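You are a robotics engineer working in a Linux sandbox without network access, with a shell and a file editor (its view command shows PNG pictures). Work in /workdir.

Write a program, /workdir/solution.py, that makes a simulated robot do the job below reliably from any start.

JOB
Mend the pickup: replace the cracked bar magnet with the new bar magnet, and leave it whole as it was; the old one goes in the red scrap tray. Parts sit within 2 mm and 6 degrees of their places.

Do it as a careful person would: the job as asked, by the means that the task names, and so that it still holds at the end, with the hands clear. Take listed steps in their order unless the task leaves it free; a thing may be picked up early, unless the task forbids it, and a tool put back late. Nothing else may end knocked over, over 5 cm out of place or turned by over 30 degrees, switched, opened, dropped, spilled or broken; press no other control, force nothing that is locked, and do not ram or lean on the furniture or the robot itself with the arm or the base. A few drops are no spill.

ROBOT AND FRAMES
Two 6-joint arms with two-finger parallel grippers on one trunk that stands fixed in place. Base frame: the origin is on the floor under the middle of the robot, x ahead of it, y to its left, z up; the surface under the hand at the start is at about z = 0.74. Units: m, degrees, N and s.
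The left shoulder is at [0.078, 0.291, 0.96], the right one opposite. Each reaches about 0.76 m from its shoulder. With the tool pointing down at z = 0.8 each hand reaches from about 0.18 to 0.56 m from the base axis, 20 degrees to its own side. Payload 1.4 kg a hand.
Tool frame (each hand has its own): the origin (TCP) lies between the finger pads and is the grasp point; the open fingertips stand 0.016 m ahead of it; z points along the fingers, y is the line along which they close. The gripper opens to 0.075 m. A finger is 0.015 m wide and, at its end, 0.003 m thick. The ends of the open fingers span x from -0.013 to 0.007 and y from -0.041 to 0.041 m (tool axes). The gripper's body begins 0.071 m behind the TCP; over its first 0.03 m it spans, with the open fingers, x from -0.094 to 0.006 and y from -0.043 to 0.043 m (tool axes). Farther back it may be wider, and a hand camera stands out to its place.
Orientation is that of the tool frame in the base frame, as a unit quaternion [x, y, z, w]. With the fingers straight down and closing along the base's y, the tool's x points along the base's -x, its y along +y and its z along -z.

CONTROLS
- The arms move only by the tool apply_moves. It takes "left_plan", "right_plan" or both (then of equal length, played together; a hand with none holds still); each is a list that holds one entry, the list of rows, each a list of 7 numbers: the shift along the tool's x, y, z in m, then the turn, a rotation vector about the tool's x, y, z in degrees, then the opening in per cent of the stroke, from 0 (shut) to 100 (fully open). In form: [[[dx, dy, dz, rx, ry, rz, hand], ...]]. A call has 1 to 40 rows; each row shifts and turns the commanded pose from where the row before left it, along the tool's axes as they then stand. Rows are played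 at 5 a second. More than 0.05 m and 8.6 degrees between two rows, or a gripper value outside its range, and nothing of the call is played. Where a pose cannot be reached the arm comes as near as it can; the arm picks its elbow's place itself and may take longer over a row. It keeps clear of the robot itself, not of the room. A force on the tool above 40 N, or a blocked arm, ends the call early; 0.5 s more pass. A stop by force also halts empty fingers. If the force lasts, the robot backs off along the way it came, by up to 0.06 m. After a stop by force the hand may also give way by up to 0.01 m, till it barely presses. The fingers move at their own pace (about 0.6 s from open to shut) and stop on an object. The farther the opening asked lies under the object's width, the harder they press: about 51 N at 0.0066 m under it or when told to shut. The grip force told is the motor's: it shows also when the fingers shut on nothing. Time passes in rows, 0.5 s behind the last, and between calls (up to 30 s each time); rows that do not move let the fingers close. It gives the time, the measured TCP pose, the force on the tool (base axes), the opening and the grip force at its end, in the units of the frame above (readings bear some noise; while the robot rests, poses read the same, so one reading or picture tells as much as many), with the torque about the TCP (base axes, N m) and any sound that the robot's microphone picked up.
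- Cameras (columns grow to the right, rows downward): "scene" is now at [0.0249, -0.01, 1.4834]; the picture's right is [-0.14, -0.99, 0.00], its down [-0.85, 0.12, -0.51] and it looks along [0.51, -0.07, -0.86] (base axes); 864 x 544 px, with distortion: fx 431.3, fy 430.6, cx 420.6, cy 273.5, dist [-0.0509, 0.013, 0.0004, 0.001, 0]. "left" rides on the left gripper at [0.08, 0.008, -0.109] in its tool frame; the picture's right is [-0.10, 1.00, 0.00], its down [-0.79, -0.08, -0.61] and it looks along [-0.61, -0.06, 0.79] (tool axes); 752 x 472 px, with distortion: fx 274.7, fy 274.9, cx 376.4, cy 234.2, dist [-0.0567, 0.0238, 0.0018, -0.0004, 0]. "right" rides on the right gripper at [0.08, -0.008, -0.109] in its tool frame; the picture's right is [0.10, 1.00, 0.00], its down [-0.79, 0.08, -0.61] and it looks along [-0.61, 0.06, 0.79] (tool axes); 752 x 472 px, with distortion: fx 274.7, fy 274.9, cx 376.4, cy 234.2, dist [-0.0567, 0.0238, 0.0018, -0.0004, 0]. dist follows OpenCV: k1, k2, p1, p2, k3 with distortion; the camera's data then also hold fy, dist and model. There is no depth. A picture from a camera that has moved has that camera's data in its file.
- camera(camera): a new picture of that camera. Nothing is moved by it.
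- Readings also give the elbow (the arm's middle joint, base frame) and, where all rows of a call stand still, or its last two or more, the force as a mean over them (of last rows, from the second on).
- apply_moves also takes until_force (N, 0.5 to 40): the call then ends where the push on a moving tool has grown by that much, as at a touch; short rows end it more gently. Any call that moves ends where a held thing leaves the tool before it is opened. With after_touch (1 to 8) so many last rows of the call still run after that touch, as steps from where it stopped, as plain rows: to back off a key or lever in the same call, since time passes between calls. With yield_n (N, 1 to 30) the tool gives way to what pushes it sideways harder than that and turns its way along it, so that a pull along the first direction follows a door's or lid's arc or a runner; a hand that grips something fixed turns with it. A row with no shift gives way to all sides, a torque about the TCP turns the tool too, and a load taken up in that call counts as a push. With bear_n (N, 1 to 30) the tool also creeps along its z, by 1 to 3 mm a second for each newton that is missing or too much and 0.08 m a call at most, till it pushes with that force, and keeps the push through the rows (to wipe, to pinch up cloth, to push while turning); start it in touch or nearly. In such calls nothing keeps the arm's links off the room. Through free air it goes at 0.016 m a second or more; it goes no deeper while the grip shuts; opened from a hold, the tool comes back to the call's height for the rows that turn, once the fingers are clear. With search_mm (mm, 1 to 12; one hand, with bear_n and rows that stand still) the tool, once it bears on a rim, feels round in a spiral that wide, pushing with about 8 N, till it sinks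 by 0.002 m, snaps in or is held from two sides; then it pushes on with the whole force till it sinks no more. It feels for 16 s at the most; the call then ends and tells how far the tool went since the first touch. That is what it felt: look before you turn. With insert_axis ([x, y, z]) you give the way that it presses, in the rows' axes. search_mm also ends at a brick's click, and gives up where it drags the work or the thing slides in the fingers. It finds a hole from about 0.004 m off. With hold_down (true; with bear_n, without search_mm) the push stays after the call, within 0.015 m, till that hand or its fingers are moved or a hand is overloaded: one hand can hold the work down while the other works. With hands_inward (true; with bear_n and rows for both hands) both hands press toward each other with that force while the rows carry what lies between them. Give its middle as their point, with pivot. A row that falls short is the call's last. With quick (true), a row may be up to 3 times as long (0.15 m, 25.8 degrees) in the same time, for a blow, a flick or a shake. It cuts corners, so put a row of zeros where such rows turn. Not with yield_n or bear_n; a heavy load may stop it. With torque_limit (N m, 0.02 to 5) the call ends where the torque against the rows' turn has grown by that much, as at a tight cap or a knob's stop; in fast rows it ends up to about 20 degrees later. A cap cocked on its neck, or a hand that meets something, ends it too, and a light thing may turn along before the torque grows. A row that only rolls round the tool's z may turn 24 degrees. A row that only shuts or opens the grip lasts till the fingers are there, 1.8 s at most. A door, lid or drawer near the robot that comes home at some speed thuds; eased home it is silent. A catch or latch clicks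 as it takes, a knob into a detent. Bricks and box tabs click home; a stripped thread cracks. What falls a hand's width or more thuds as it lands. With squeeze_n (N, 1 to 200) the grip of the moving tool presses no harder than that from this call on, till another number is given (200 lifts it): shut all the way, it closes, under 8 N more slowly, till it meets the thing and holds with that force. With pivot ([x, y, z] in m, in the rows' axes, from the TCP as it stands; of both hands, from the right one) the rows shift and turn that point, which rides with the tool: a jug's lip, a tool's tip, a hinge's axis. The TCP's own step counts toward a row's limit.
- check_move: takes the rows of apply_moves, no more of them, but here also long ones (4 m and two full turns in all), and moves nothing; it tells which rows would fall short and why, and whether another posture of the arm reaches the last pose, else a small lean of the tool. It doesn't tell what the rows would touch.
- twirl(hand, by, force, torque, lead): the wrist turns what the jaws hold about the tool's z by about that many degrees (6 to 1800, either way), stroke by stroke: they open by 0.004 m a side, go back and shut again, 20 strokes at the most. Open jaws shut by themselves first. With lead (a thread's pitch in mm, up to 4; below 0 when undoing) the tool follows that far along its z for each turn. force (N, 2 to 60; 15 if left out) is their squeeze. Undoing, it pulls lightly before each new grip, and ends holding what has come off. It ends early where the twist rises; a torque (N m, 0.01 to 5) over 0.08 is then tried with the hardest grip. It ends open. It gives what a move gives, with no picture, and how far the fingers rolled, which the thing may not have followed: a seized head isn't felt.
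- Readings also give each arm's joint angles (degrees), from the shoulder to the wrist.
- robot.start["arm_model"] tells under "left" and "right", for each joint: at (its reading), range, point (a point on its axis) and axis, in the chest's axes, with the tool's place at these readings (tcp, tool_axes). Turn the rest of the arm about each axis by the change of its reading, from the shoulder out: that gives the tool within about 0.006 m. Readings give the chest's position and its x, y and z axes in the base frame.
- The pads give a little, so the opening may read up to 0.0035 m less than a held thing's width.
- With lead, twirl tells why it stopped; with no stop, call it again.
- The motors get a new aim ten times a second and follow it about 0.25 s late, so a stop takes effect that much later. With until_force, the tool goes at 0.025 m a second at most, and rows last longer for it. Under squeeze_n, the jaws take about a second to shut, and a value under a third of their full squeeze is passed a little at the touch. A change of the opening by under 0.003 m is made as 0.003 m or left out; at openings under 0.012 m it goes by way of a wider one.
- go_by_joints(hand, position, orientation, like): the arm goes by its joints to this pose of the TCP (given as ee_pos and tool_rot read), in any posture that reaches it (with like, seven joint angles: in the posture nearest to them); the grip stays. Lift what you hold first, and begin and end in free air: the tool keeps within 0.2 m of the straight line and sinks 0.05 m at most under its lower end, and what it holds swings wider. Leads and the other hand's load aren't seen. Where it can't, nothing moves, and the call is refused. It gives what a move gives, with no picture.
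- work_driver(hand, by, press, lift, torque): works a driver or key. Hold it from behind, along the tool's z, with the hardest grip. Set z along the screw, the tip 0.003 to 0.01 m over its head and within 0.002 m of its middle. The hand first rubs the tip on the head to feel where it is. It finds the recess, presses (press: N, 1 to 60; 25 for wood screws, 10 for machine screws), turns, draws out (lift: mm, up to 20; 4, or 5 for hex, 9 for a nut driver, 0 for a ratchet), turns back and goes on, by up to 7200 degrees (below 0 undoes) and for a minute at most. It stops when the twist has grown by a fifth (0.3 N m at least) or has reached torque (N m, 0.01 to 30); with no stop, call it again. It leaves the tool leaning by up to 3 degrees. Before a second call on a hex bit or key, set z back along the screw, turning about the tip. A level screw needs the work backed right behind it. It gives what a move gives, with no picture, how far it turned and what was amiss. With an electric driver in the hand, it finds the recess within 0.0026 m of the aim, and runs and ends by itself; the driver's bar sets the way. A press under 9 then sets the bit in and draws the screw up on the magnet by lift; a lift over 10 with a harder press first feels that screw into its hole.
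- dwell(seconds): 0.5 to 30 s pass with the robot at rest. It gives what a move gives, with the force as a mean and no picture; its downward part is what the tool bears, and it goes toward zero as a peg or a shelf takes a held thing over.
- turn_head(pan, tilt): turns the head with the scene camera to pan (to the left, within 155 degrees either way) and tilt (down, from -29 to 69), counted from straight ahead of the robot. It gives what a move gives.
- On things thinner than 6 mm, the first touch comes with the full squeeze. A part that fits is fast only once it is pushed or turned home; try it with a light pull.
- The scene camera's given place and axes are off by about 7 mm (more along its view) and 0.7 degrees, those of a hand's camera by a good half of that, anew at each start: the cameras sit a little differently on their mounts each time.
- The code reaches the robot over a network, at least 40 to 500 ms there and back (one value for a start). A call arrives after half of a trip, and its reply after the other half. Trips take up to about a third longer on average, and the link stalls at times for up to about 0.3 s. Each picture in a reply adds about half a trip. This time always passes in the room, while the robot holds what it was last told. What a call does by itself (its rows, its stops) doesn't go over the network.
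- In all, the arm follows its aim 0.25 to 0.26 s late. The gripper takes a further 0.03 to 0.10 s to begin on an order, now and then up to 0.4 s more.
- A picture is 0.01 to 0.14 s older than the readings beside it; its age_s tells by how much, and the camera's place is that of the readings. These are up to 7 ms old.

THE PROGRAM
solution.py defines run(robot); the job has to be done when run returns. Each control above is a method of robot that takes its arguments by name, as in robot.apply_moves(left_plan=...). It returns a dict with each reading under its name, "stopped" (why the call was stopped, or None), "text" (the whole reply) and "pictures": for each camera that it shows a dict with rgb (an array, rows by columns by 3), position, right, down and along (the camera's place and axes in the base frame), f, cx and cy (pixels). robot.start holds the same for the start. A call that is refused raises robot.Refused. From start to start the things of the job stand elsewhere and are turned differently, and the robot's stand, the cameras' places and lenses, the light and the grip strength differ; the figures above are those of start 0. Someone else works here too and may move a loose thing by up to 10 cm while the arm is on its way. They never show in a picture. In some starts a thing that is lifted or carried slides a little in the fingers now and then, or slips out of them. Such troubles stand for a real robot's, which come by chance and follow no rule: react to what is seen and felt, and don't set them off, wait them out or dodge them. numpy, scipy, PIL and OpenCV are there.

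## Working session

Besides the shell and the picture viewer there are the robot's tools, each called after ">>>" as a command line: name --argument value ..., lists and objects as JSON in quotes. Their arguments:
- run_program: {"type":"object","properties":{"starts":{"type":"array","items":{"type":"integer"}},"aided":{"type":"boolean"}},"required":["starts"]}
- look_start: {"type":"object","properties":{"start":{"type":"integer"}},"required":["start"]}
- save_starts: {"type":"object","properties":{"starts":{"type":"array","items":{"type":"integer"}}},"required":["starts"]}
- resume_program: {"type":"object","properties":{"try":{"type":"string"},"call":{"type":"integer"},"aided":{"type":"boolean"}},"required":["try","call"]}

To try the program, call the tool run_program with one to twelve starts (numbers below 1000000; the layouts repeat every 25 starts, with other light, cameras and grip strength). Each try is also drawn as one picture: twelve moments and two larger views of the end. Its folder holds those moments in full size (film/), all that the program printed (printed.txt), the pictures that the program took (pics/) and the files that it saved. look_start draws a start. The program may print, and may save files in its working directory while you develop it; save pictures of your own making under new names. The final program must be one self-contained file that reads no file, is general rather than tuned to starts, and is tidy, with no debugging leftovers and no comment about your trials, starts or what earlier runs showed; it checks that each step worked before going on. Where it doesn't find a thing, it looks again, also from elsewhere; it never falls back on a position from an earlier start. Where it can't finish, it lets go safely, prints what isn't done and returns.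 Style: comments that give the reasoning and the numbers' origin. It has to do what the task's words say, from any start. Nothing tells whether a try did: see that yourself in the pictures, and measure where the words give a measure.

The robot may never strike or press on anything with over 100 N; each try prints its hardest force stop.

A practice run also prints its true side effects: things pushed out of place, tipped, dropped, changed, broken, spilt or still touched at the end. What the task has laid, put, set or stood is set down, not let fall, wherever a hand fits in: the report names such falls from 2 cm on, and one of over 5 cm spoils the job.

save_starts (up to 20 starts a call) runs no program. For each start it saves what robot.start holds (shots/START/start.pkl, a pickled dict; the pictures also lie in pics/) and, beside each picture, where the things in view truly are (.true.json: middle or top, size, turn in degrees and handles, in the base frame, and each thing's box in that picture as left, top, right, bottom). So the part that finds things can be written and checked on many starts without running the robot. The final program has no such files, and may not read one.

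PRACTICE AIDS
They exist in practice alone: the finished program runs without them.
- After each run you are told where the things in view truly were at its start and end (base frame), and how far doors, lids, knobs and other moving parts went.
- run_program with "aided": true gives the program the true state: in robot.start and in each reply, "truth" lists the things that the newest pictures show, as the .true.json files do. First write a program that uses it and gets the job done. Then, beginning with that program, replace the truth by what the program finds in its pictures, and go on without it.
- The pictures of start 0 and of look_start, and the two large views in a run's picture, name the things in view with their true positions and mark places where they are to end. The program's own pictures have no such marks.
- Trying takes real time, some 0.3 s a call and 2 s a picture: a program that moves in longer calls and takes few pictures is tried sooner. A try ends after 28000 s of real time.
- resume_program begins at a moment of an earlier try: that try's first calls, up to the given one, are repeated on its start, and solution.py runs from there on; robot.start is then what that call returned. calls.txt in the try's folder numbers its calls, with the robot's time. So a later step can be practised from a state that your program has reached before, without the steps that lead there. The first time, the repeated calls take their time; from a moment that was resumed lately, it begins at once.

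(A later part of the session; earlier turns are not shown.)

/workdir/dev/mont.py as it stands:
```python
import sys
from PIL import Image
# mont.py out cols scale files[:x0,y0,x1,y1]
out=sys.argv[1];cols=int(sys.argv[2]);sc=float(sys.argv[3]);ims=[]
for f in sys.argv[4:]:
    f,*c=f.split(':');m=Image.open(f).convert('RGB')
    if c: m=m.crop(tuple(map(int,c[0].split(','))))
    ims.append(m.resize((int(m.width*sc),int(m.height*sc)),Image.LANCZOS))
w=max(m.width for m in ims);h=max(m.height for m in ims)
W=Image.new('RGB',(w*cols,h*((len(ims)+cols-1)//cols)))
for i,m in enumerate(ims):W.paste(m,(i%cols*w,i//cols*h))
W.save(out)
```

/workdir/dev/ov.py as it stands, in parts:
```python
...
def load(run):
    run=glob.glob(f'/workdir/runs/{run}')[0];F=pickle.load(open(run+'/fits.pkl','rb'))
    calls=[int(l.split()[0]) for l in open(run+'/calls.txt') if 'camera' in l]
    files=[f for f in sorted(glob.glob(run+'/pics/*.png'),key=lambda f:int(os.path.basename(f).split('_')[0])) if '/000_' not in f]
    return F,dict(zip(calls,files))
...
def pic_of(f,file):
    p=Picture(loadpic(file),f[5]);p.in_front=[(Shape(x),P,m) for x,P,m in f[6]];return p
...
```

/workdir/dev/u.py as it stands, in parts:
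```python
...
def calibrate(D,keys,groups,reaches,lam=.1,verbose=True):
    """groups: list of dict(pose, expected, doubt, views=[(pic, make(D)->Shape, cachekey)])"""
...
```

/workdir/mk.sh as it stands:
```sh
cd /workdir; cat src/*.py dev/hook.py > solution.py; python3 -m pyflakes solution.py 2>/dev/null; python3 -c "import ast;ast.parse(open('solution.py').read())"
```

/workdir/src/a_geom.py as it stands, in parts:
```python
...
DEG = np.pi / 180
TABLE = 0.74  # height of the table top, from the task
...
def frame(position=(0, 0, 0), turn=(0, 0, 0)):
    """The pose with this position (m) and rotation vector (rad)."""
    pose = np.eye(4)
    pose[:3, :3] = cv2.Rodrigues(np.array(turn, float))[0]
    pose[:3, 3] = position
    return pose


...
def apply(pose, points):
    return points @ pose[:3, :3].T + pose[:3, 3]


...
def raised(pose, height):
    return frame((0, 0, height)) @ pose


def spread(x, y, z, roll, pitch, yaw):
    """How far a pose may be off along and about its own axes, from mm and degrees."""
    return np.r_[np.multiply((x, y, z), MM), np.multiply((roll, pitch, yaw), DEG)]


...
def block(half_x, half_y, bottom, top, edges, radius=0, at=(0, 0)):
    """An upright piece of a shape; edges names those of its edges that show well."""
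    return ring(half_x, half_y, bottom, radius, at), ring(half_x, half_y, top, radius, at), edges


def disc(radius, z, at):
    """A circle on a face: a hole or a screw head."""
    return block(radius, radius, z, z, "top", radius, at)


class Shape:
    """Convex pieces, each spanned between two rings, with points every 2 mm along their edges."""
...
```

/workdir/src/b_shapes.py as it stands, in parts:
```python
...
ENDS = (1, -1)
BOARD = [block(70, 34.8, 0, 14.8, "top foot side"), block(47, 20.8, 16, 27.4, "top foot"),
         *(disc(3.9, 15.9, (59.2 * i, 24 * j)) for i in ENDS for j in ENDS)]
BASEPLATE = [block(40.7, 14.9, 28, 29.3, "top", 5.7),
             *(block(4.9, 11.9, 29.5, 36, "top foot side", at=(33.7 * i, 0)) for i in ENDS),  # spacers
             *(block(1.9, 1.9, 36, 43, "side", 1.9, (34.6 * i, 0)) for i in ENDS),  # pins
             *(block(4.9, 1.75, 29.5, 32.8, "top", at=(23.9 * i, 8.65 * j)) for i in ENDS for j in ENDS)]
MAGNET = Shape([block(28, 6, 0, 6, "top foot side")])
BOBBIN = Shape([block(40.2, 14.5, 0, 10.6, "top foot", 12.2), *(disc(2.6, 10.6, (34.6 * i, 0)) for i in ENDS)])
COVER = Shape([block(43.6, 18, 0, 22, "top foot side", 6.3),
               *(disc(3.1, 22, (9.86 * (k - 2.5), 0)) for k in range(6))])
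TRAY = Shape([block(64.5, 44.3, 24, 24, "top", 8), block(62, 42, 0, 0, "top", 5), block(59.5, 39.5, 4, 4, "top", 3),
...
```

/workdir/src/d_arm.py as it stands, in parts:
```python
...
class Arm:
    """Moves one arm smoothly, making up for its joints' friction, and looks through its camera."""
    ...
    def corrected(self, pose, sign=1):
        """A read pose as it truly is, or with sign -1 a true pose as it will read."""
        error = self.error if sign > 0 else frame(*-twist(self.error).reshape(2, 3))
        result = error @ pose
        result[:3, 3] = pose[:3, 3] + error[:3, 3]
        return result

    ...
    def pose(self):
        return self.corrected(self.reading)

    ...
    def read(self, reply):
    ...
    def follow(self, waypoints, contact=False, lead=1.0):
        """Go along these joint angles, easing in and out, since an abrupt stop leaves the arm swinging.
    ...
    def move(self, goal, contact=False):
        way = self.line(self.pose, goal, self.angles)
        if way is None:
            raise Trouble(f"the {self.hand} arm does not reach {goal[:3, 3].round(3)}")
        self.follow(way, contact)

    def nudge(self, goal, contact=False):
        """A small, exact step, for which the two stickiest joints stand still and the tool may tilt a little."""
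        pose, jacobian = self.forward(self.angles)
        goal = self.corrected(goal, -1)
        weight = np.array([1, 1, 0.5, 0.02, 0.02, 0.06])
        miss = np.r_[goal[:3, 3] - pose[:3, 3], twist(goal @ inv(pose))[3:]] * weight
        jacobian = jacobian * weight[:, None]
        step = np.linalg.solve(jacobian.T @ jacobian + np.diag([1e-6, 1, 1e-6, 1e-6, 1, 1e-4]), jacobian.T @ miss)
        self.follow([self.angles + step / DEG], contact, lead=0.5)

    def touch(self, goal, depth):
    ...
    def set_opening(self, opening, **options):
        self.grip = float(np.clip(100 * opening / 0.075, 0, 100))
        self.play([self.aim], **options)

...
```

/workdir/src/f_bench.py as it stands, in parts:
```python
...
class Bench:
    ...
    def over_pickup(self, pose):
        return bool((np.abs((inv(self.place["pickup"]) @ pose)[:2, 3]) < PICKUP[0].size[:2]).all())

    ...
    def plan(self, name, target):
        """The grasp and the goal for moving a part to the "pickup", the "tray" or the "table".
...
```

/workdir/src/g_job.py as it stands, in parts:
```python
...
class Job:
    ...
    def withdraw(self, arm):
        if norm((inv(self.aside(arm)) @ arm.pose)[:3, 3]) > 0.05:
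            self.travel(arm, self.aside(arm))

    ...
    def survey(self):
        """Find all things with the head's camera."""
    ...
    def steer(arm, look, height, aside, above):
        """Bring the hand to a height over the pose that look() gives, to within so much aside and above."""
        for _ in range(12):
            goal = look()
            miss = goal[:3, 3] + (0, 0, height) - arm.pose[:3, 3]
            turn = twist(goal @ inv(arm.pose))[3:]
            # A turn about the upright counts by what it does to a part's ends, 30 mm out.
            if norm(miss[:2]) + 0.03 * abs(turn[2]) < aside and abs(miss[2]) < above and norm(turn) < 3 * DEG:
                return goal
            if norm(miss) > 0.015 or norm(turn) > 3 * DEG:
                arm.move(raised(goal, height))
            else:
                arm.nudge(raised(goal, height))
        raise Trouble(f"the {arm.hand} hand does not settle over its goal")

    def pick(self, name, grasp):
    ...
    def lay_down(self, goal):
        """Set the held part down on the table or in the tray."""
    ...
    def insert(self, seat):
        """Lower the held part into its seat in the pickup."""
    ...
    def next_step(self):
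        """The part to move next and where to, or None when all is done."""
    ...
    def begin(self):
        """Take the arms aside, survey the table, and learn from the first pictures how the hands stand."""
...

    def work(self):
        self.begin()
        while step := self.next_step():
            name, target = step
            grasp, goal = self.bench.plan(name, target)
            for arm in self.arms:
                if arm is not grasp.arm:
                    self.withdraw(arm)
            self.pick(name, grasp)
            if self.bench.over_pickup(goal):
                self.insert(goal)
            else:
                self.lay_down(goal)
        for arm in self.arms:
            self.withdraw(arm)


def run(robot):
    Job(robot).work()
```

View /workdir/pics/m1.png

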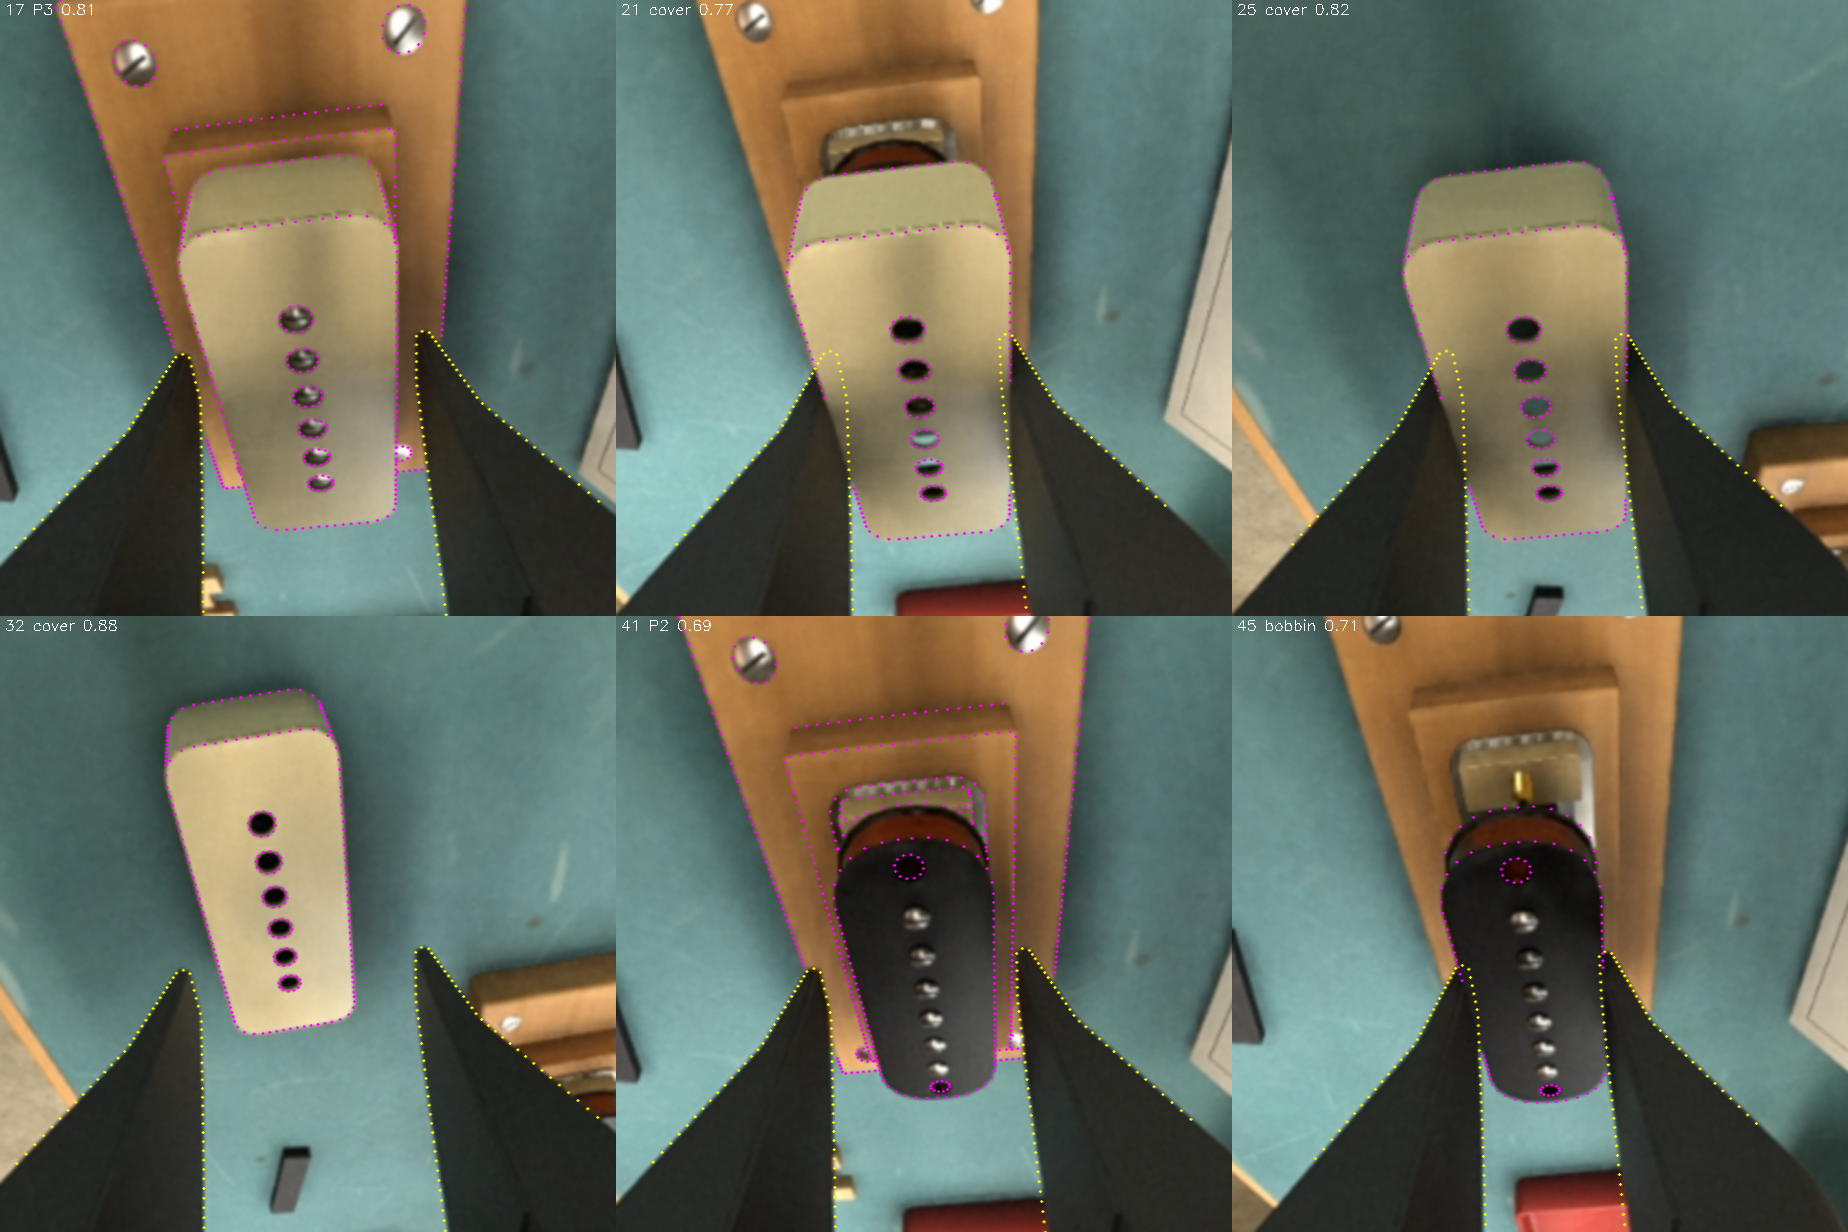

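```bash
cd /workdir; python3 - <<'E'
s=open('/workdir/src/d_arm.py').read()
s=s.replace('''        self.follow([self.angles + step / DEG], contact, lead=0.5)
''','''        if norm((jacobian @ step - miss)[3:5]) / weight[3] > tilt:
            self.move(self.corrected(goal), contact)
        else:
            self.follow([self.angles + step / DEG], contact, lead=0.5)
''').replace("def nudge(self, goal, contact=False):","def nudge(self, goal, contact=False, tilt=2 * DEG):").replace("stand still and the tool may tilt a little.","stand still if the tool tilts no more for it.")
open('/workdir/src/d_arm.py','w').write(s)
s=open('/workdir/src/b_shapes.py').read()
s=s.replace('''BOBBIN = Shape([block(40.2, 14.5, 0, 10.6, "top foot", 12.2), *(disc(2.6, 10.6, (34.6 * i, 0)) for i in ENDS)])
COVER = Shape([block(43.6, 18, 0, 22, "top foot side", 6.3),
               *(disc(3.1, 22, (9.86 * (k - 2.5), 0)) for k in range(6))])''','''POLES = [(9.86 * (k - 2.5), 0) for k in range(6)]
BOBBIN = Shape([block(40.2, 14.5, 0, 10.6, "top foot", 12.2), *(disc(2.6, 10.6, (34.6 * i, 0)) for i in ENDS),
                *(disc(2.4, 11.3, at) for at in POLES)])
COVER = Shape([block(43.6, 18, 0, 22, "top foot side", 6.3), *(disc(3.1, 22, at) for at in POLES)])''')
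open('/workdir/src/b_shapes.py','w').write(s)
s=open('/workdir/src/g_job.py').read()
s=s.replace("if norm(miss) > 0.015 or norm(turn) > 3 * DEG:","if norm(miss) > 0.02:")
a=s.index("    def work(self):");b=s.index("def run(robot)")
s=s[:a]+'''    def transfer(self, name, target):
        grasp, goal = self.bench.plan(name, target)
        for arm in self.arms:
            if arm is not grasp.arm:
                self.withdraw(arm)
        self.pick(name, grasp)
        if self.bench.over_pickup(goal):
            self.insert(goal)
        else:
            self.lay_down(goal)

    def recover(self):
        if self.held:
            name, grasp, _ = self.held
            self.held = None
            grasp.arm.set_opening(grasp.opening)
        for arm in self.arms:
            if arm.pose[2, 3] < TABLE + 0.1:
                arm.move(raised(arm.pose, TABLE + 0.12 - arm.pose[2, 3]))
            self.withdraw(arm)
        self.survey()

    def work(self):
        self.begin()
        troubles = 0
        while (step := self.next_step()) and troubles < 3:
            try:
                self.transfer(*step)
            except Trouble:
                troubles += 1
                self.recover()
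        for arm in self.arms:
            self.withdraw(arm)


'''+s[b:]
open('/workdir/src/g_job.py','w').write(s)
E
cat > dev/d12.py <<'E'
__name__='x';exec(open('/workdir/dev/ov.py').read())
F,files=load('015_start0')
mkB=lambda D:Shape([block(D['l'],D['w'],0,D['h'],'top foot',D['r']),*(disc(D['hr'],D['h'],(D['hx']*i,0)) for i in ENDS),*(disc(D['pr'],D['ph'],(D['pp']*(k-2.5),0)) for k in range(6))])
mkP=lambda D:Shape(BOARD+BASEPLATE+[(lo+(0,0,.036),hi+(0,0,.036),e) for lo,hi,e in mkB(D).pieces])
D=dict(l=40.2,w=14.5,h=10.6,r=12.2,hr=2.6,hx=34.6,pr=2.4,ph=11.3,pp=9.86)
G=[]
for f in F:
    if f[1] in('P2','bobbin') and f[0][-4:]=='left':
        p=pic_of(f,files[int(f[0][:3])]);G.append(dict(pose=f[3],expected=f[3],doubt=spread(2,2,2,1,1,1),views=[(p,mkP if f[1]=='P2' else mkB,f[1])]))
D=calibrate(D,list(D),G,(3,2,1.5,1.5,1.5),lam=.05)
E
python3 dev/d12.py; sh mk.sh
```

```text
{'l': 40.2, 'w': 14.57, 'h': 11.31, 'r': 13.14, 'hr': 2.59, 'hx': 34.52, 'pr': 1.95, 'ph': 12.37, 'pp': 9.82} 0.268
```

>>> run_program --starts '[1,2,7,8]'

```text
start 1: the program ran to its end; ended at 232 s after 91 calls; force stops 0; side effects: none; picture: runs/016_start1/film.png
truly, at the start (base frame, m): new bar magnet middle [0.523, 0.129, 0.743], turned 166.0 degrees; wound bobbin middle [0.545, 0.23, 0.782], turned -90.0 degrees; pickup cover middle [0.545, 0.23, 0.779], turned -90.0 degrees; red scrap tray top [0.555, -0.06, 0.744], turned -90.0 degrees; magnet rest middle [0.475, 0.06, 0.744], turned -90.0 degrees; red scrap tray middle [0.555, -0.06, 0.752], turned -90.0 degrees; pickup leaflet middle [0.718, 0.386, 0.873], turned -97.0 degrees
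truly, at the end (base frame, m): new bar magnet middle [0.523, 0.129, 0.743], turned 166.0 degrees; wound bobbin middle [0.535, 0.383, 0.746], turned -86.0 degrees; pickup cover middle [0.457, 0.345, 0.751], turned -90.0 degrees; cracked bar magnet middle [0.433, -0.007, 0.743], turned 0.0 degrees; red scrap tray top [0.555, -0.06, 0.744], turned -90.0 degrees
49 the left arm stopped: stopped in row 5 (left hand): the held thing left the tool; the commanded pose is now the measured one
83 the right hand does not see the cracked magnet where it was
91 the head's camera does not find the cracked magnet
EXC Trouble("the head's camera does not find the cracked magnet")

start 2: the program ran to its end; ended at 240 s after 112 calls; force stops 0; side effects: none; picture: runs/016_start2/film.png
truly, at the start (base frame, m): new bar magnet middle [0.452, 0.205, 0.743], turned -75.0 degrees; wound bobbin middle [0.545, 0.13, 0.782], turned -90.0 degrees; pickup cover middle [0.545, 0.13, 0.779], turned -90.0 degrees; red scrap tray top [0.555, -0.16, 0.744], turned -90.0 degrees; magnet rest middle [0.475, -0.04, 0.744], turned -90.0 degrees; red scrap tray middle [0.555, -0.16, 0.752], turned -90.0 degrees
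truly, at the end (base frame, m): new bar magnet middle [0.452, 0.205, 0.743], turned -75.0 degrees; wound bobbin middle [0.414, 0.309, 0.746], turned -90.0 degrees; pickup cover middle [0.496, 0.292, 0.751], turned -90.0 degrees; cracked bar magnet middle [0.557, -0.15, 0.747], turned 94.0 degrees; red scrap tray top [0.555, -0.16, 0.744], turned -90.0 degrees
103 the right arm stopped: stopped in row 5 (right hand): the arm was blocked; the commanded pose is now the measured one
112 the head's camera does not find the cracked magnet
EXC Trouble("the head's camera does not find the cracked magnet")

start 7: the program ran to its end; ended at 236 s after 118 calls; force stops 0; side effects: none; picture: runs/016_start7/film.png
truly, at the start (base frame, m): new bar magnet middle [0.359, -0.141, 0.743], turned -127.0 degrees; wound bobbin middle [0.495, 0.08, 0.782], turned -90.0 degrees; pickup cover middle [0.495, 0.08, 0.779], turned -90.0 degrees; red scrap tray top [0.505, -0.21, 0.744], turned -90.0 degrees; magnet rest middle [0.425, -0.09, 0.744], turned -90.0 degrees; red scrap tray middle [0.505, -0.21, 0.752], turned -90.0 degrees; pickup leaflet middle [0.658, 0.256, 0.873], turned -85.0 degrees
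truly, at the end (base frame, m): new bar magnet middle [0.359, -0.141, 0.743], turned -127.0 degrees; wound bobbin middle [0.473, 0.228, 0.746], turned -90.0 degrees; pickup cover middle [0.397, 0.187, 0.751], turned -90.0 degrees; cracked bar magnet middle [0.504, -0.171, 0.758], turned -67.0 degrees; red scrap tray top [0.505, -0.21, 0.744], turned -90.0 degrees; red scrap tray middle [0.505, -0.21, 0.752], turned -90.0 degrees; magnet rest middle [0.425, -0.09, 0.744], turned -90.0 degrees
80 the right arm stopped: stopped in row 12 (right hand): the arm was blocked; the commanded pose is now the measured one
109 the right arm stopped: stopped in row 12 (right hand): the arm was blocked; the commanded pose is now the measured one
118 the head's camera does not find the cracked magnet
EXC Trouble("the head's camera does not find the cracked magnet")

start 8: the program ran to its end; ended at 247 s after 116 calls; force stops 0; side effects: none; picture: runs/016_start8/film.png
truly, at the start (base frame, m): new bar magnet middle [0.544, 0.181, 0.743], turned 138.0 degrees; wound bobbin middle [0.495, 0.08, 0.782], turned -90.0 degrees; pickup cover middle [0.495, 0.08, 0.779], turned -90.0 degrees; red scrap tray top [0.505, -0.21, 0.744], turned -90.0 degrees; magnet rest middle [0.425, -0.09, 0.744], turned -90.0 degrees; red scrap tray middle [0.505, -0.21, 0.752], turned -90.0 degrees; pickup leaflet middle [0.695, 0.213, 0.873], turned -89.0 degrees
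truly, at the end (base frame, m): new bar magnet middle [0.544, 0.181, 0.743], turned 138.0 degrees; wound bobbin middle [0.482, 0.276, 0.746], turned -90.0 degrees; pickup cover middle [0.401, 0.208, 0.751], turned -90.0 degrees; cracked bar magnet middle [0.489, -0.2, 0.747], turned 93.0 degrees; red scrap tray top [0.505, -0.21, 0.744], turned -90.0 degrees; red scrap tray middle [0.505, -0.21, 0.752], turned -90.0 degrees; magnet rest middle [0.425, -0.09, 0.744], turned -90.0 degrees
107 the right arm stopped: stopped in row 5 (right hand): the arm was blocked (forearm on something outside); the commanded pose is now the measured one
116 the head's camera does not find the cracked magnet
EXC Trouble("the head's camera does not find the cracked magnet")
```

```bash
cd /workdir; sed -n '/PICK cracked/,$p' runs/016_start2/log.txt | cut -c1-170 | head -90; echo; grep -n -B12 -A3 STOP runs/016_start7/log.txt | cut -c1-170| head -60
```

```text
 54   106 PICK cracked magnet left lean 15 ends False at 538.0 131.6 769.5  -0.0  -0.0 -90.1
 55   116   grip 21.0 -> 20.5
 55   116   travel left err  -9.6  15.1  -3.3  -0.2   3.8   4.5
 57   121       see P1      0.75   1.2   0.5  -1.3   0.1  -2.3  -0.1
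 58   124     move    0.7   4.2 -35.1 |  -2.0   0.2   0.1  left   0.7  -0.2  -1.3 |  -0.5  -0.4   0.1  F  -0.3  -1.2   1.0
 59   124       see P1      0.73  -2.1   1.3  -0.2   0.3  -0.3   0.3
 60   126     nudge   1.7   2.2  -9.6 |  -0.8  -0.7   0.3  left   1.6  -0.6   3.7 |  -0.8  -0.6   0.1  F   1.2  -0.6   0.0
 61   126       see P1      0.72  -0.2   0.3   0.3   0.2  -0.0   0.1
 62   126       see P1      0.69   0.0   0.0   0.0  -0.0   0.0   0.0
 63   129     nudge   1.8  -0.4  -2.0 |  -0.8  -0.7   0.2  left  -0.3   0.4  -1.5 |  -0.6  -0.3   0.2  F  -1.1  -0.1   0.1
 64   129       see P1      0.70   0.3  -0.1   0.0   0.0  -0.1  -0.0
 65   132     nudge  -0.4   0.2  -9.5 |  -0.7  -0.3   0.2  left  -2.5   0.7  -4.7 |  -0.4   0.7  -0.0  F   2.8  -1.4   5.7
 66   133   grip 0.0 -> 11.8
 68   138     move    0.0   0.0  30.5 |   0.0   0.0  -0.0  left  -0.8   0.5   2.5 |   0.1   0.3  -0.0  F  -0.4  -0.8  -1.7
 69   138       see magnet  0.67  -0.7  -0.1   0.0  -0.0   0.5   0.1
 69   138 LAY 410.0  30.0 740.0   0.0   0.0  45.0
 69   138   travel left err -11.0   9.9  -2.0   2.5   4.3   4.3
 73   151       see magnet  0.68  -1.0   0.0   0.2  -0.0   0.4  -0.1
 74   154     move    3.2  -1.1 -14.5 |  -0.2  -0.1  -0.1  left   2.7  -2.2   3.5 |  -0.6  -1.0  -0.1  F  -1.7   2.0   0.6
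 74   154     nudge   3.2  -1.1 -14.5 |  -0.2  -0.1  -0.1  left   2.7  -2.2   3.5 |  -0.6  -1.0  -0.1  F  -1.7   2.0   0.6
 75   156     nudge   2.7  -2.2  -6.5 |  -0.6  -1.0  -0.1  left  -3.0   1.6  -4.9 |   0.4   0.6   0.0  F   1.4  -0.9   4.0
 77   159   grip 21.0 -> 20.5
 78   161     move    0.0   0.0  26.0 |  -0.0   0.0   0.0  left  -4.2   3.0  -1.0 |   0.5   0.9   0.1  F  -0.4   0.3  -1.0
 79   161       see magnet  0.78  -1.9  -0.5   5.7  -0.3  -0.3   1.6
 79   161   travel left err -10.7   9.8  -7.8   2.5   4.7   4.3
 80   170 PICK cracked magnet right lean 10 ends False at 412.3  26.7 740.0   0.0   0.0  46.6
 81   172   grip 21.0 -> 21.7
 81   172   travel right err  -7.0  -5.0   5.0  -0.5   2.4   0.4
 83   179       see magnet  0.83   9.0  -3.3  10.0   0.0   0.7  -0.2
 84   182     move   10.8   6.2 -18.1 |  -0.4  -0.1  -0.1  left  -1.1  -1.9  -0.5 |  -0.4   0.2  -0.2  F  -3.4  -3.0  -0.1
 85   182       see magnet  0.78   0.0  -1.2  -0.7   0.2   0.1  -0.2
 86   185     nudge  -0.1  -2.7  -9.2 |  -0.3   0.4  -0.4  left   1.5   0.7   0.3 |  -0.1   0.4  -0.0  F  -0.5  -0.3   0.6
 87   185       see magnet  0.73   0.1  -1.0  -0.0   0.1  -0.0  -0.2
 88   187     nudge   2.3  -0.0   0.3 |   0.0   0.5  -0.3  left   0.8  -0.0   0.6 |  -0.1   0.7  -0.1  F  -1.7  -1.3   0.5
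 89   187       see magnet  0.75   0.0  -0.3  -0.1   0.2   0.0  -0.0
 90   187       see magnet  0.73  -0.0  -0.0   0.1   0.1   0.0  -0.1
 91   190     nudge   1.2  -0.4  -5.5 |   0.2   1.0  -0.2  left  -0.3  -0.7   0.8 |  -0.2   1.5  -0.2  F   0.9   0.6  -0.1
 92   190       see magnet  0.68   0.4  -0.1  -0.1   0.1  -0.1   0.1
 93   192     nudge   0.0  -0.5  -7.3 |  -0.0   1.6  -0.1  left  -0.6  -0.4  -3.5 |  -0.4   1.9  -0.0  F   1.8   1.6   4.5
 94   194     move   -0.6  -0.4  -7.5 |  -0.4   1.9  -0.0  left  -1.0  -0.3  -7.1 |  -0.1   0.4  -0.0  F  -3.9  -2.6   2.0
 94   194     nudge  -0.6  -0.4  -7.5 |  -0.4   1.9  -0.0  left  -1.0  -0.3  -7.1 |  -0.1   0.4  -0.0  F  -3.9  -2.6   2.0
 95   196   grip 0.0 -> 11.8
 97   200     move    0.0   0.0  20.0 |   0.0   0.0  -0.0  left  -1.6   0.5   1.3 |  -0.1   0.2   0.1  F   0.8  -0.1  -1.5
 98   200       see magnet  0.71  -0.6   0.0  -0.2   0.0  -0.0   0.1
 98   200 LAY 545.7 -160.1 744.0   0.0   0.0  89.8
 98   200   travel right err  -7.8  -5.2  -4.3  -0.6   1.3   0.4
101   208       see magnet  0.71  -1.5  -0.3   0.8   0.0   0.6   0.2
101   208       see tray    0.52   4.1   4.7  -4.0   0.2  -0.7  -0.2
102   211     move    5.9  -6.0 -37.8 |   0.6   0.0  -0.8  left   3.5  -7.8 -33.4 |  -0.2   0.4  -1.1  F  -0.6   1.8   2.9
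103   212     STOP stopped in row 5 (right hand): the arm was blocked; the commanded pose is now the measured one
103   212 TROUBLE the right arm stopped: stopped in row 5 (right hand): the arm was blocked; the commanded pose is now the measured one
104   213   grip 21.0 -> 20.5
105   216     move    0.0   0.0  54.0 |   0.0   0.0   0.0  left  -7.6  -2.7  -4.2 |  -0.7   1.5   0.1  F  -4.2  -1.8  -0.3
105   216   travel right err  -7.6  -6.1  -0.2   0.2   1.4   0.4
112   240 TROUBLE the head's camera does not find the cracked magnet
Traceback (most recent call last):
  File "solution.py", line 1013, in work
    self.transfer(*step)
    ~~~~~~~~~~~~~^^^^^^^
  File "solution.py", line 995, in transfer
    self.lay_down(goal)
    ~~~~~~~~~~~~~^^^^^^
  File "solution.py", line 1061, in g
    return f(s,*a,**kw)
  File "solution.py", line 913, in lay_down
    arm.nudge(raised(goal, 6 * MM) @ inv(self.held[2]))
    ~~~~~~~~~^^^^^^^^^^^^^^^^^^^^^^^^^^^^^^^^^^^^^^^^^^
  File "solution.py", line 1071, in g
    p=s.pose;f(s,goal,*a,**kw);q=s.pose
             ~^^^^^^^^^^^^^^^^
  File "solution.py", line 488, in nudge
    self.follow([self.angles + step / DEG], contact, lead=0.5)
    ~~~~~~~~~~~^^^^^^^^^^^^^^^^^^^^^^^^^^^^^^^^^^^^^^^^^^^^^^^
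  File "solution.py", line 449, in follow
    self.play(aims + aims[-1:] * 2)
    ~~~~~~~~~^^^^^^^^^^^^^^^^^^^^^^
  File "solution.py", line 429, in play
    raise Trouble(f"the {self.hand} arm stopped: {self.reply['stopped'] or 'out of reach'}")
<run_path>.Trouble: the right arm stopped: stopped in row 5 (right hand): the arm was blocked; the commanded pose is now the measured one

During handling of the above exception, another exception occurred:

Traceback (most recent call last):
  File "solution.py", line 1087, in run
    try: _run(_Robot(robot))
         ~~~~^^^^^^^^^^^^^^^
  File "solution.py", line 1022, in run
    Job(robot).work()
    ~~~~~~~~~~~~~~~^^
  File "solution.py", line 1016, in work

71- 68   134       see P1      0.72   0.0   0.5  -0.0   0.0   0.1  -0.1
72- 69   136     nudge   3.0   0.7   3.5 |   0.2  -0.6  -0.3  left   0.8   1.1   1.6 |   0.1  -0.3   0.1  F   0.4   0.7  -0.1
73- 70   136       see P1      0.73   0.7   0.0   0.0   0.0  -0.2  -0.1
74- 71   136       see P1      0.73   0.0  -0.0  -0.0   0.0  -0.0  -0.0
75- 72   139     nudge   0.7   0.6  -4.3 |  -0.1  -0.3  -0.0  left   0.0  -0.3  -2.4 |  -0.4  -0.0  -0.0  F   0.6   0.2   0.1
76- 73   139       see P1      0.70  -0.2  -0.3  -0.0   0.0   0.0   0.1
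77- 74   141     nudge  -0.3  -0.1 -10.5 |  -0.3  -0.1   0.0  left  -1.4  -0.5  -4.7 |  -1.0   0.4   0.1  F   2.7   1.6   3.6
78- 75   143   grip 0.0 -> 11.6
79- 77   147     move    0.0   0.0  30.5 |   0.0   0.0  -0.0  left   0.8   1.0  12.0 |   0.3  -0.5   0.0  F   0.0  -1.1  -0.8
80- 78   147       see magnet  0.75   3.9   0.3   1.0   0.0  -2.1   0.1
81- 78   147 LAY 501.8 -202.1 744.0  -0.0  -0.0 -90.2
82- 78   147   travel right err  -1.3  -2.9  -8.8  -3.7   3.0  -0.8
83: 80   152     STOP stopped in row 12 (right hand): the arm was blocked; the commanded pose is now the measured one
84- 80   152 TROUBLE the right arm stopped: stopped in row 12 (right hand): the arm was blocked; the commanded pose is now the measured one
85- 81   153   grip 21.0 -> 20.6
86- 82   156     move    0.0   0.0  37.6 |  -0.0  -0.0  -0.0  left   2.0   1.5  11.2 |   0.5  -1.2   0.0  F  -0.3  -1.2  -1.4
--
101- 97   190       see magnet  0.75  -0.1  -0.0  -0.1  -0.1   0.1  -0.0
102- 98   193     nudge   0.0  -0.9  -5.9 |  -0.3   0.4  -0.1  left  -0.3  -0.8  -5.3 |  -0.2   0.5   0.1  F  -0.6  -0.3   0.9
103- 99   193       see magnet  0.74  -0.0  -0.1  -0.2  -0.1  -0.1  -0.0
104-100   195     nudge  -0.4  -0.8  -5.5 |  -0.3   0.5   0.0  left   0.0   0.3   1.1 |  -0.4   0.6   0.0  F   0.8   1.3   0.4
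105-101   195       see magnet  0.74   0.5   0.1  -0.0   0.1  -0.1  -0.0
106-102   197     nudge   0.2  -0.1  -6.9 |  -0.4   0.5   0.0  left  -0.0   1.8  -2.5 |  -0.6   0.8   0.2  F   2.0   2.7   4.0
107-103   199     nudge  -0.0   1.8  -6.5 |  -0.6   0.8   0.2  left   0.3   1.8  -6.4 |  -0.8   1.3   0.4  F   1.2   0.7   4.7
108-104   201   grip 0.0 -> 11.6
109-106   205     move    0.0   0.0  20.0 |   0.0  -0.0   0.0  left  -1.7  -0.1   0.7 |  -0.4   0.8   0.1  F   1.1   0.3  -1.1
110-107   205       see magnet  0.63  -1.6   0.2   1.7  -0.1  -0.8   0.3
111-107   205 LAY 501.8 -202.2 744.0  -0.0  -0.0 -90.2
112-107   205   travel right err   0.6  -5.0  -6.7  -1.8   4.9  -0.8
113:109   210     STOP stopped in row 12 (right hand): the arm was blocked; the commanded pose is now the measured one
114-109   210 TROUBLE the right arm stopped: stopped in row 12 (right hand): the arm was blocked; the commanded pose is now the measured one
115-110   211   grip 21.0 -> 20.6
116-111   214     move    0.0   0.0  57.3 |   0.0   0.0  -0.0  left   2.0   0.9  10.0 |   0.3  -0.7  -0.0  F  -0.7   0.7  -1.0
```

View /workdir/runs/016_start8/film.png

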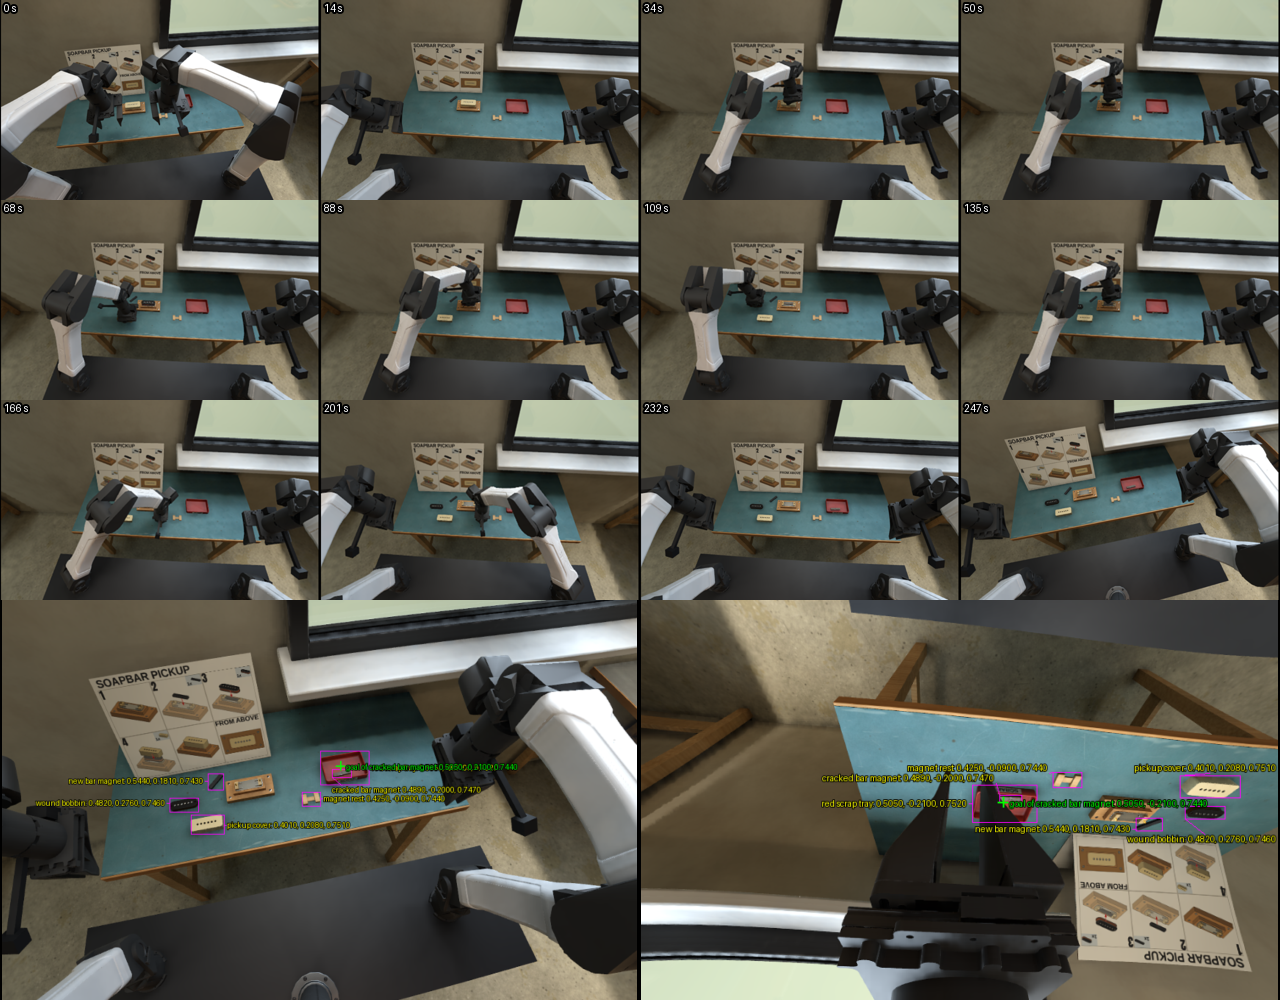

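```bash
cd /workdir; cat > solution.py <<'E'
def run(robot):
    print(robot.start['text'][-1500:])
    robot.camera(camera='scene');robot.camera(camera='right');robot.camera(camera='left')
E
```

```text
(no output)
```

>>> resume_program --try "016_start2" --call 103

```text
start 2: the program ran to its end; ended at 213 s after 3 calls; force stops 0; side effects: soap cracked is still touched; picture: runs/017_start2/film.png
truly, at the start (base frame, m): new bar magnet middle [0.452, 0.205, 0.743], turned -75.0 degrees; wound bobbin middle [0.545, 0.13, 0.782], turned -90.0 degrees; pickup cover middle [0.545, 0.13, 0.779], turned -90.0 degrees; red scrap tray top [0.555, -0.16, 0.744], turned -90.0 degrees; magnet rest middle [0.475, -0.04, 0.744], turned -90.0 degrees; red scrap tray middle [0.555, -0.16, 0.752], turned -90.0 degrees
truly, at the end (base frame, m): new bar magnet middle [0.452, 0.205, 0.743], turned -75.0 degrees; wound bobbin middle [0.414, 0.309, 0.746], turned -90.0 degrees; pickup cover middle [0.496, 0.292, 0.751], turned -90.0 degrees; cracked bar magnet middle [0.558, -0.148, 0.79], turned 91.0 degrees; red scrap tray top [0.555, -0.16, 0.744], turned -90.0 degrees; red scrap tray middle [0.555, -0.16, 0.752], turned -90.0 degrees; magnet rest middle [0.475, -0.04, 0.744], turned -90.0 degrees; pickup leaflet middle [0.72, 0.269, 0.873], turned -83.0 degrees
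t: 212.4
left_ee_pos: [0.2212, 0.3222, 1.0087]
left_tool_rot: [0.035, 0.99, -0.019, 0.137]
left_wrist_force: [-0.5, -0.1, 0.4]
left_moment: [0.0, 0.02, -0.02]
left_opening: 0.0205
left_finger_force: 0.2
left_joint angles: [-9.7, -27.9, 0.0, 118.1, 74.8, 84.7, -13.0]
left_elbow: [-0.042, 0.282, 1.1931]
right_ee_pos: [0.5588, -0.1482, 0.8072]
right_tool_rot: [0.708, -0.699, -0.047, -0.093]
right_wrist_force: [1.9, 0.5, 0.0]
right_moment: [0.0, 0.02, -0.03]
right_opening: 0.0118
right_finger_force: 16.9
right_joint angles: [18.4, 62.3, 0.0, 48.4, 62.0, 80.5, -71.7]
right_elbow: [0.3006, -0.2199, 1.0828]
right joints allow a turn about the tool's z of: [40.0, -40.0]
the right forearm leant on something, up to 28 N
chest position: [-0.0001, -0.0001, 0.96]
chest axes: [[1.0, 0.0, 0.0], [0.0, 1.0, 0.0], [0.0, 0.0, 1.0]]
head pan, tilt: [3.0, 56.0]
stops so far: 1
stopped in row 5 (right hand): the arm was blocked; the commanded pose is now the measured one
```

```bash
cd /workdir; ls runs/017_start2/pics; python3 dev/mont.py pics/m1.png 2 1 $(ls runs/017_start2/pics/*.png | tail -3); cat >dev/d13.py <<'E'
exec(open('/workdir/dev/u.py').read())
class Rb: pass
r=Rb();r.start=pickle.load(open('shots/2/start.pkl','rb'))
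A=Arm(r,'right');q=np.array([18.4,62.3,48.4,62,80.5,-71.7])
moved=np.eye(4)
for axis,pivot,angle in zip(A.axes,A.pivots,(q-A.model_angles)*DEG):
    print(apply(moved,pivot)*1000);turn=frame(turn=axis*angle);turn[:3,3]=pivot-turn[:3,:3]@pivot;moved=moved@turn
E
python3 dev/d13.py
```

```text
132_scene.json
132_scene.png
133_right.json
133_right.png
134_left.json
134_left.png
[ 59.90 -300.10 919.10]
[ 78.90 -293.80 960.00]
[300.66 -220.03 1082.72]
[538.24 -140.97 1052.25]
[584.32 -125.62 983.89]
[549.53 -131.03 944.31]
```

View /workdir/pics/m1.png

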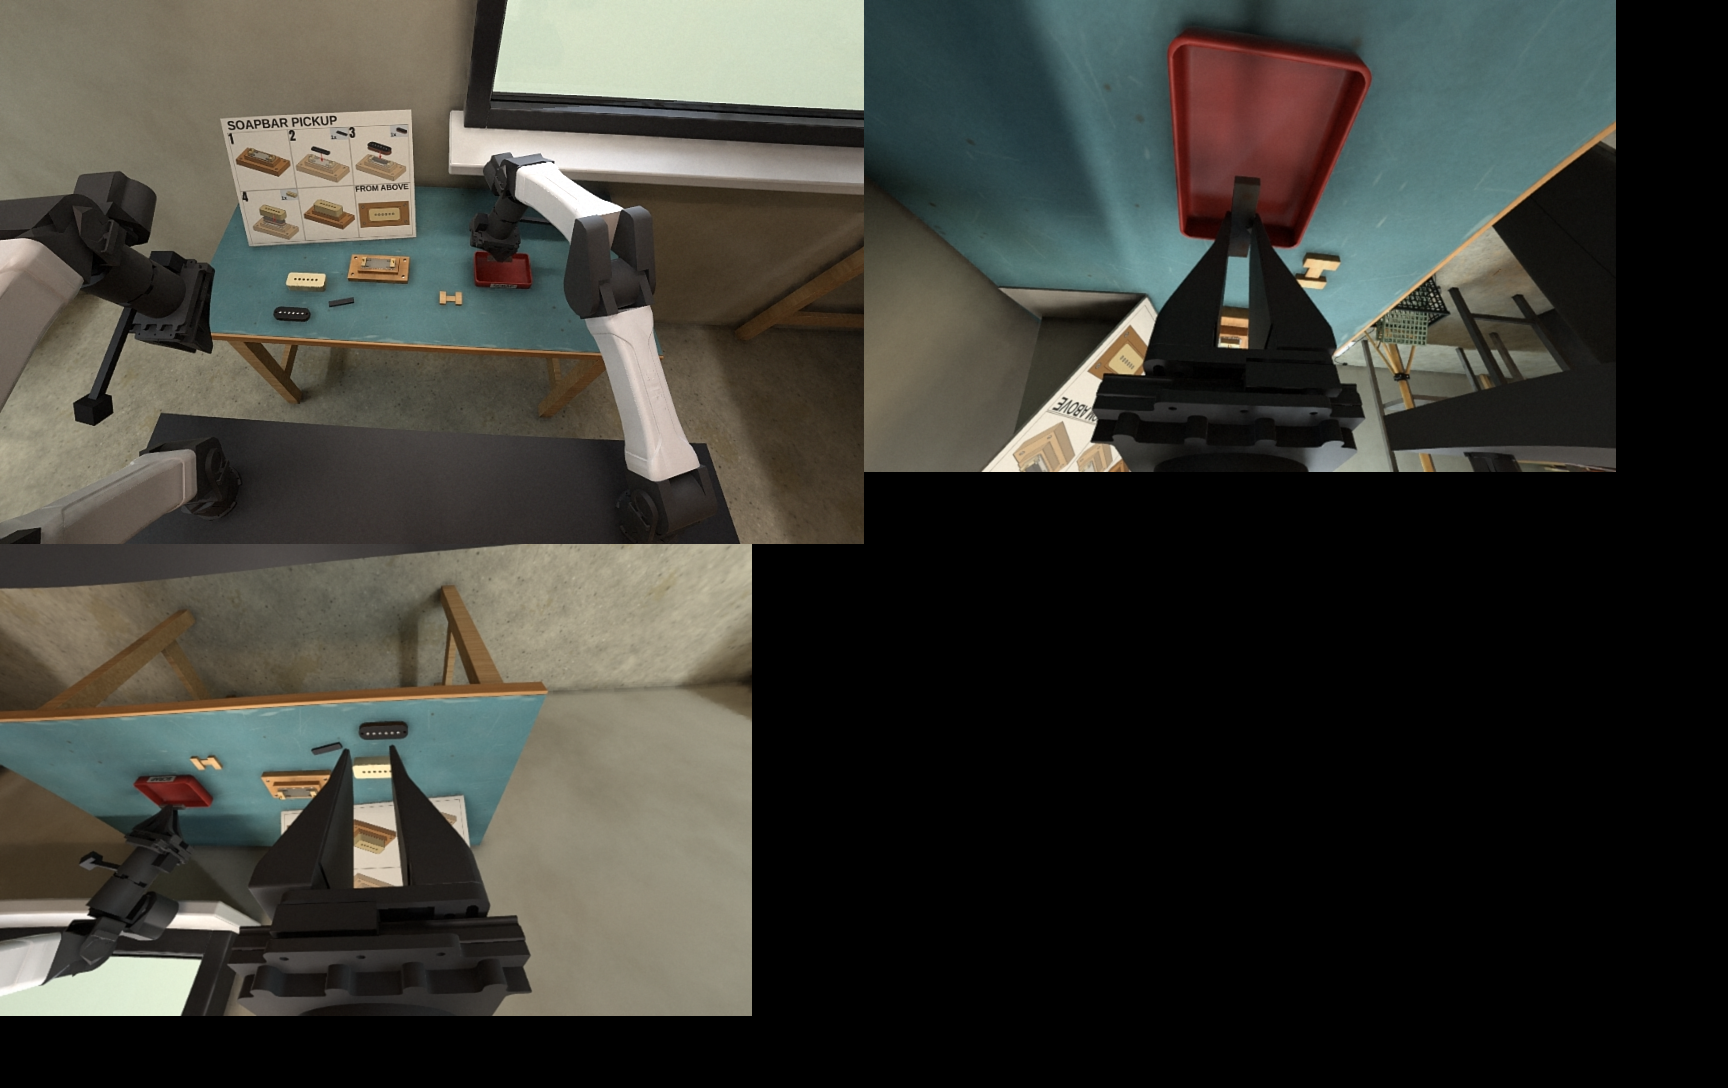

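```bash
cd /workdir; python3 dev/mont.py pics/m1.png 3 4 runs/017_start2/pics/132_scene.png:420,90,560,200 runs/017_start2/pics/134_left.png:150,330,290,440 shots/2/pics/000_right.png:0,330,140,440;  python3 dev/mont.py pics/m2.png 2 1 shots/2/pics/000_right.png shots/2/pics/000_left.png shots/24/pics/000_right.png shots/24/pics/000_scene.png
```

```text
(no output)
```

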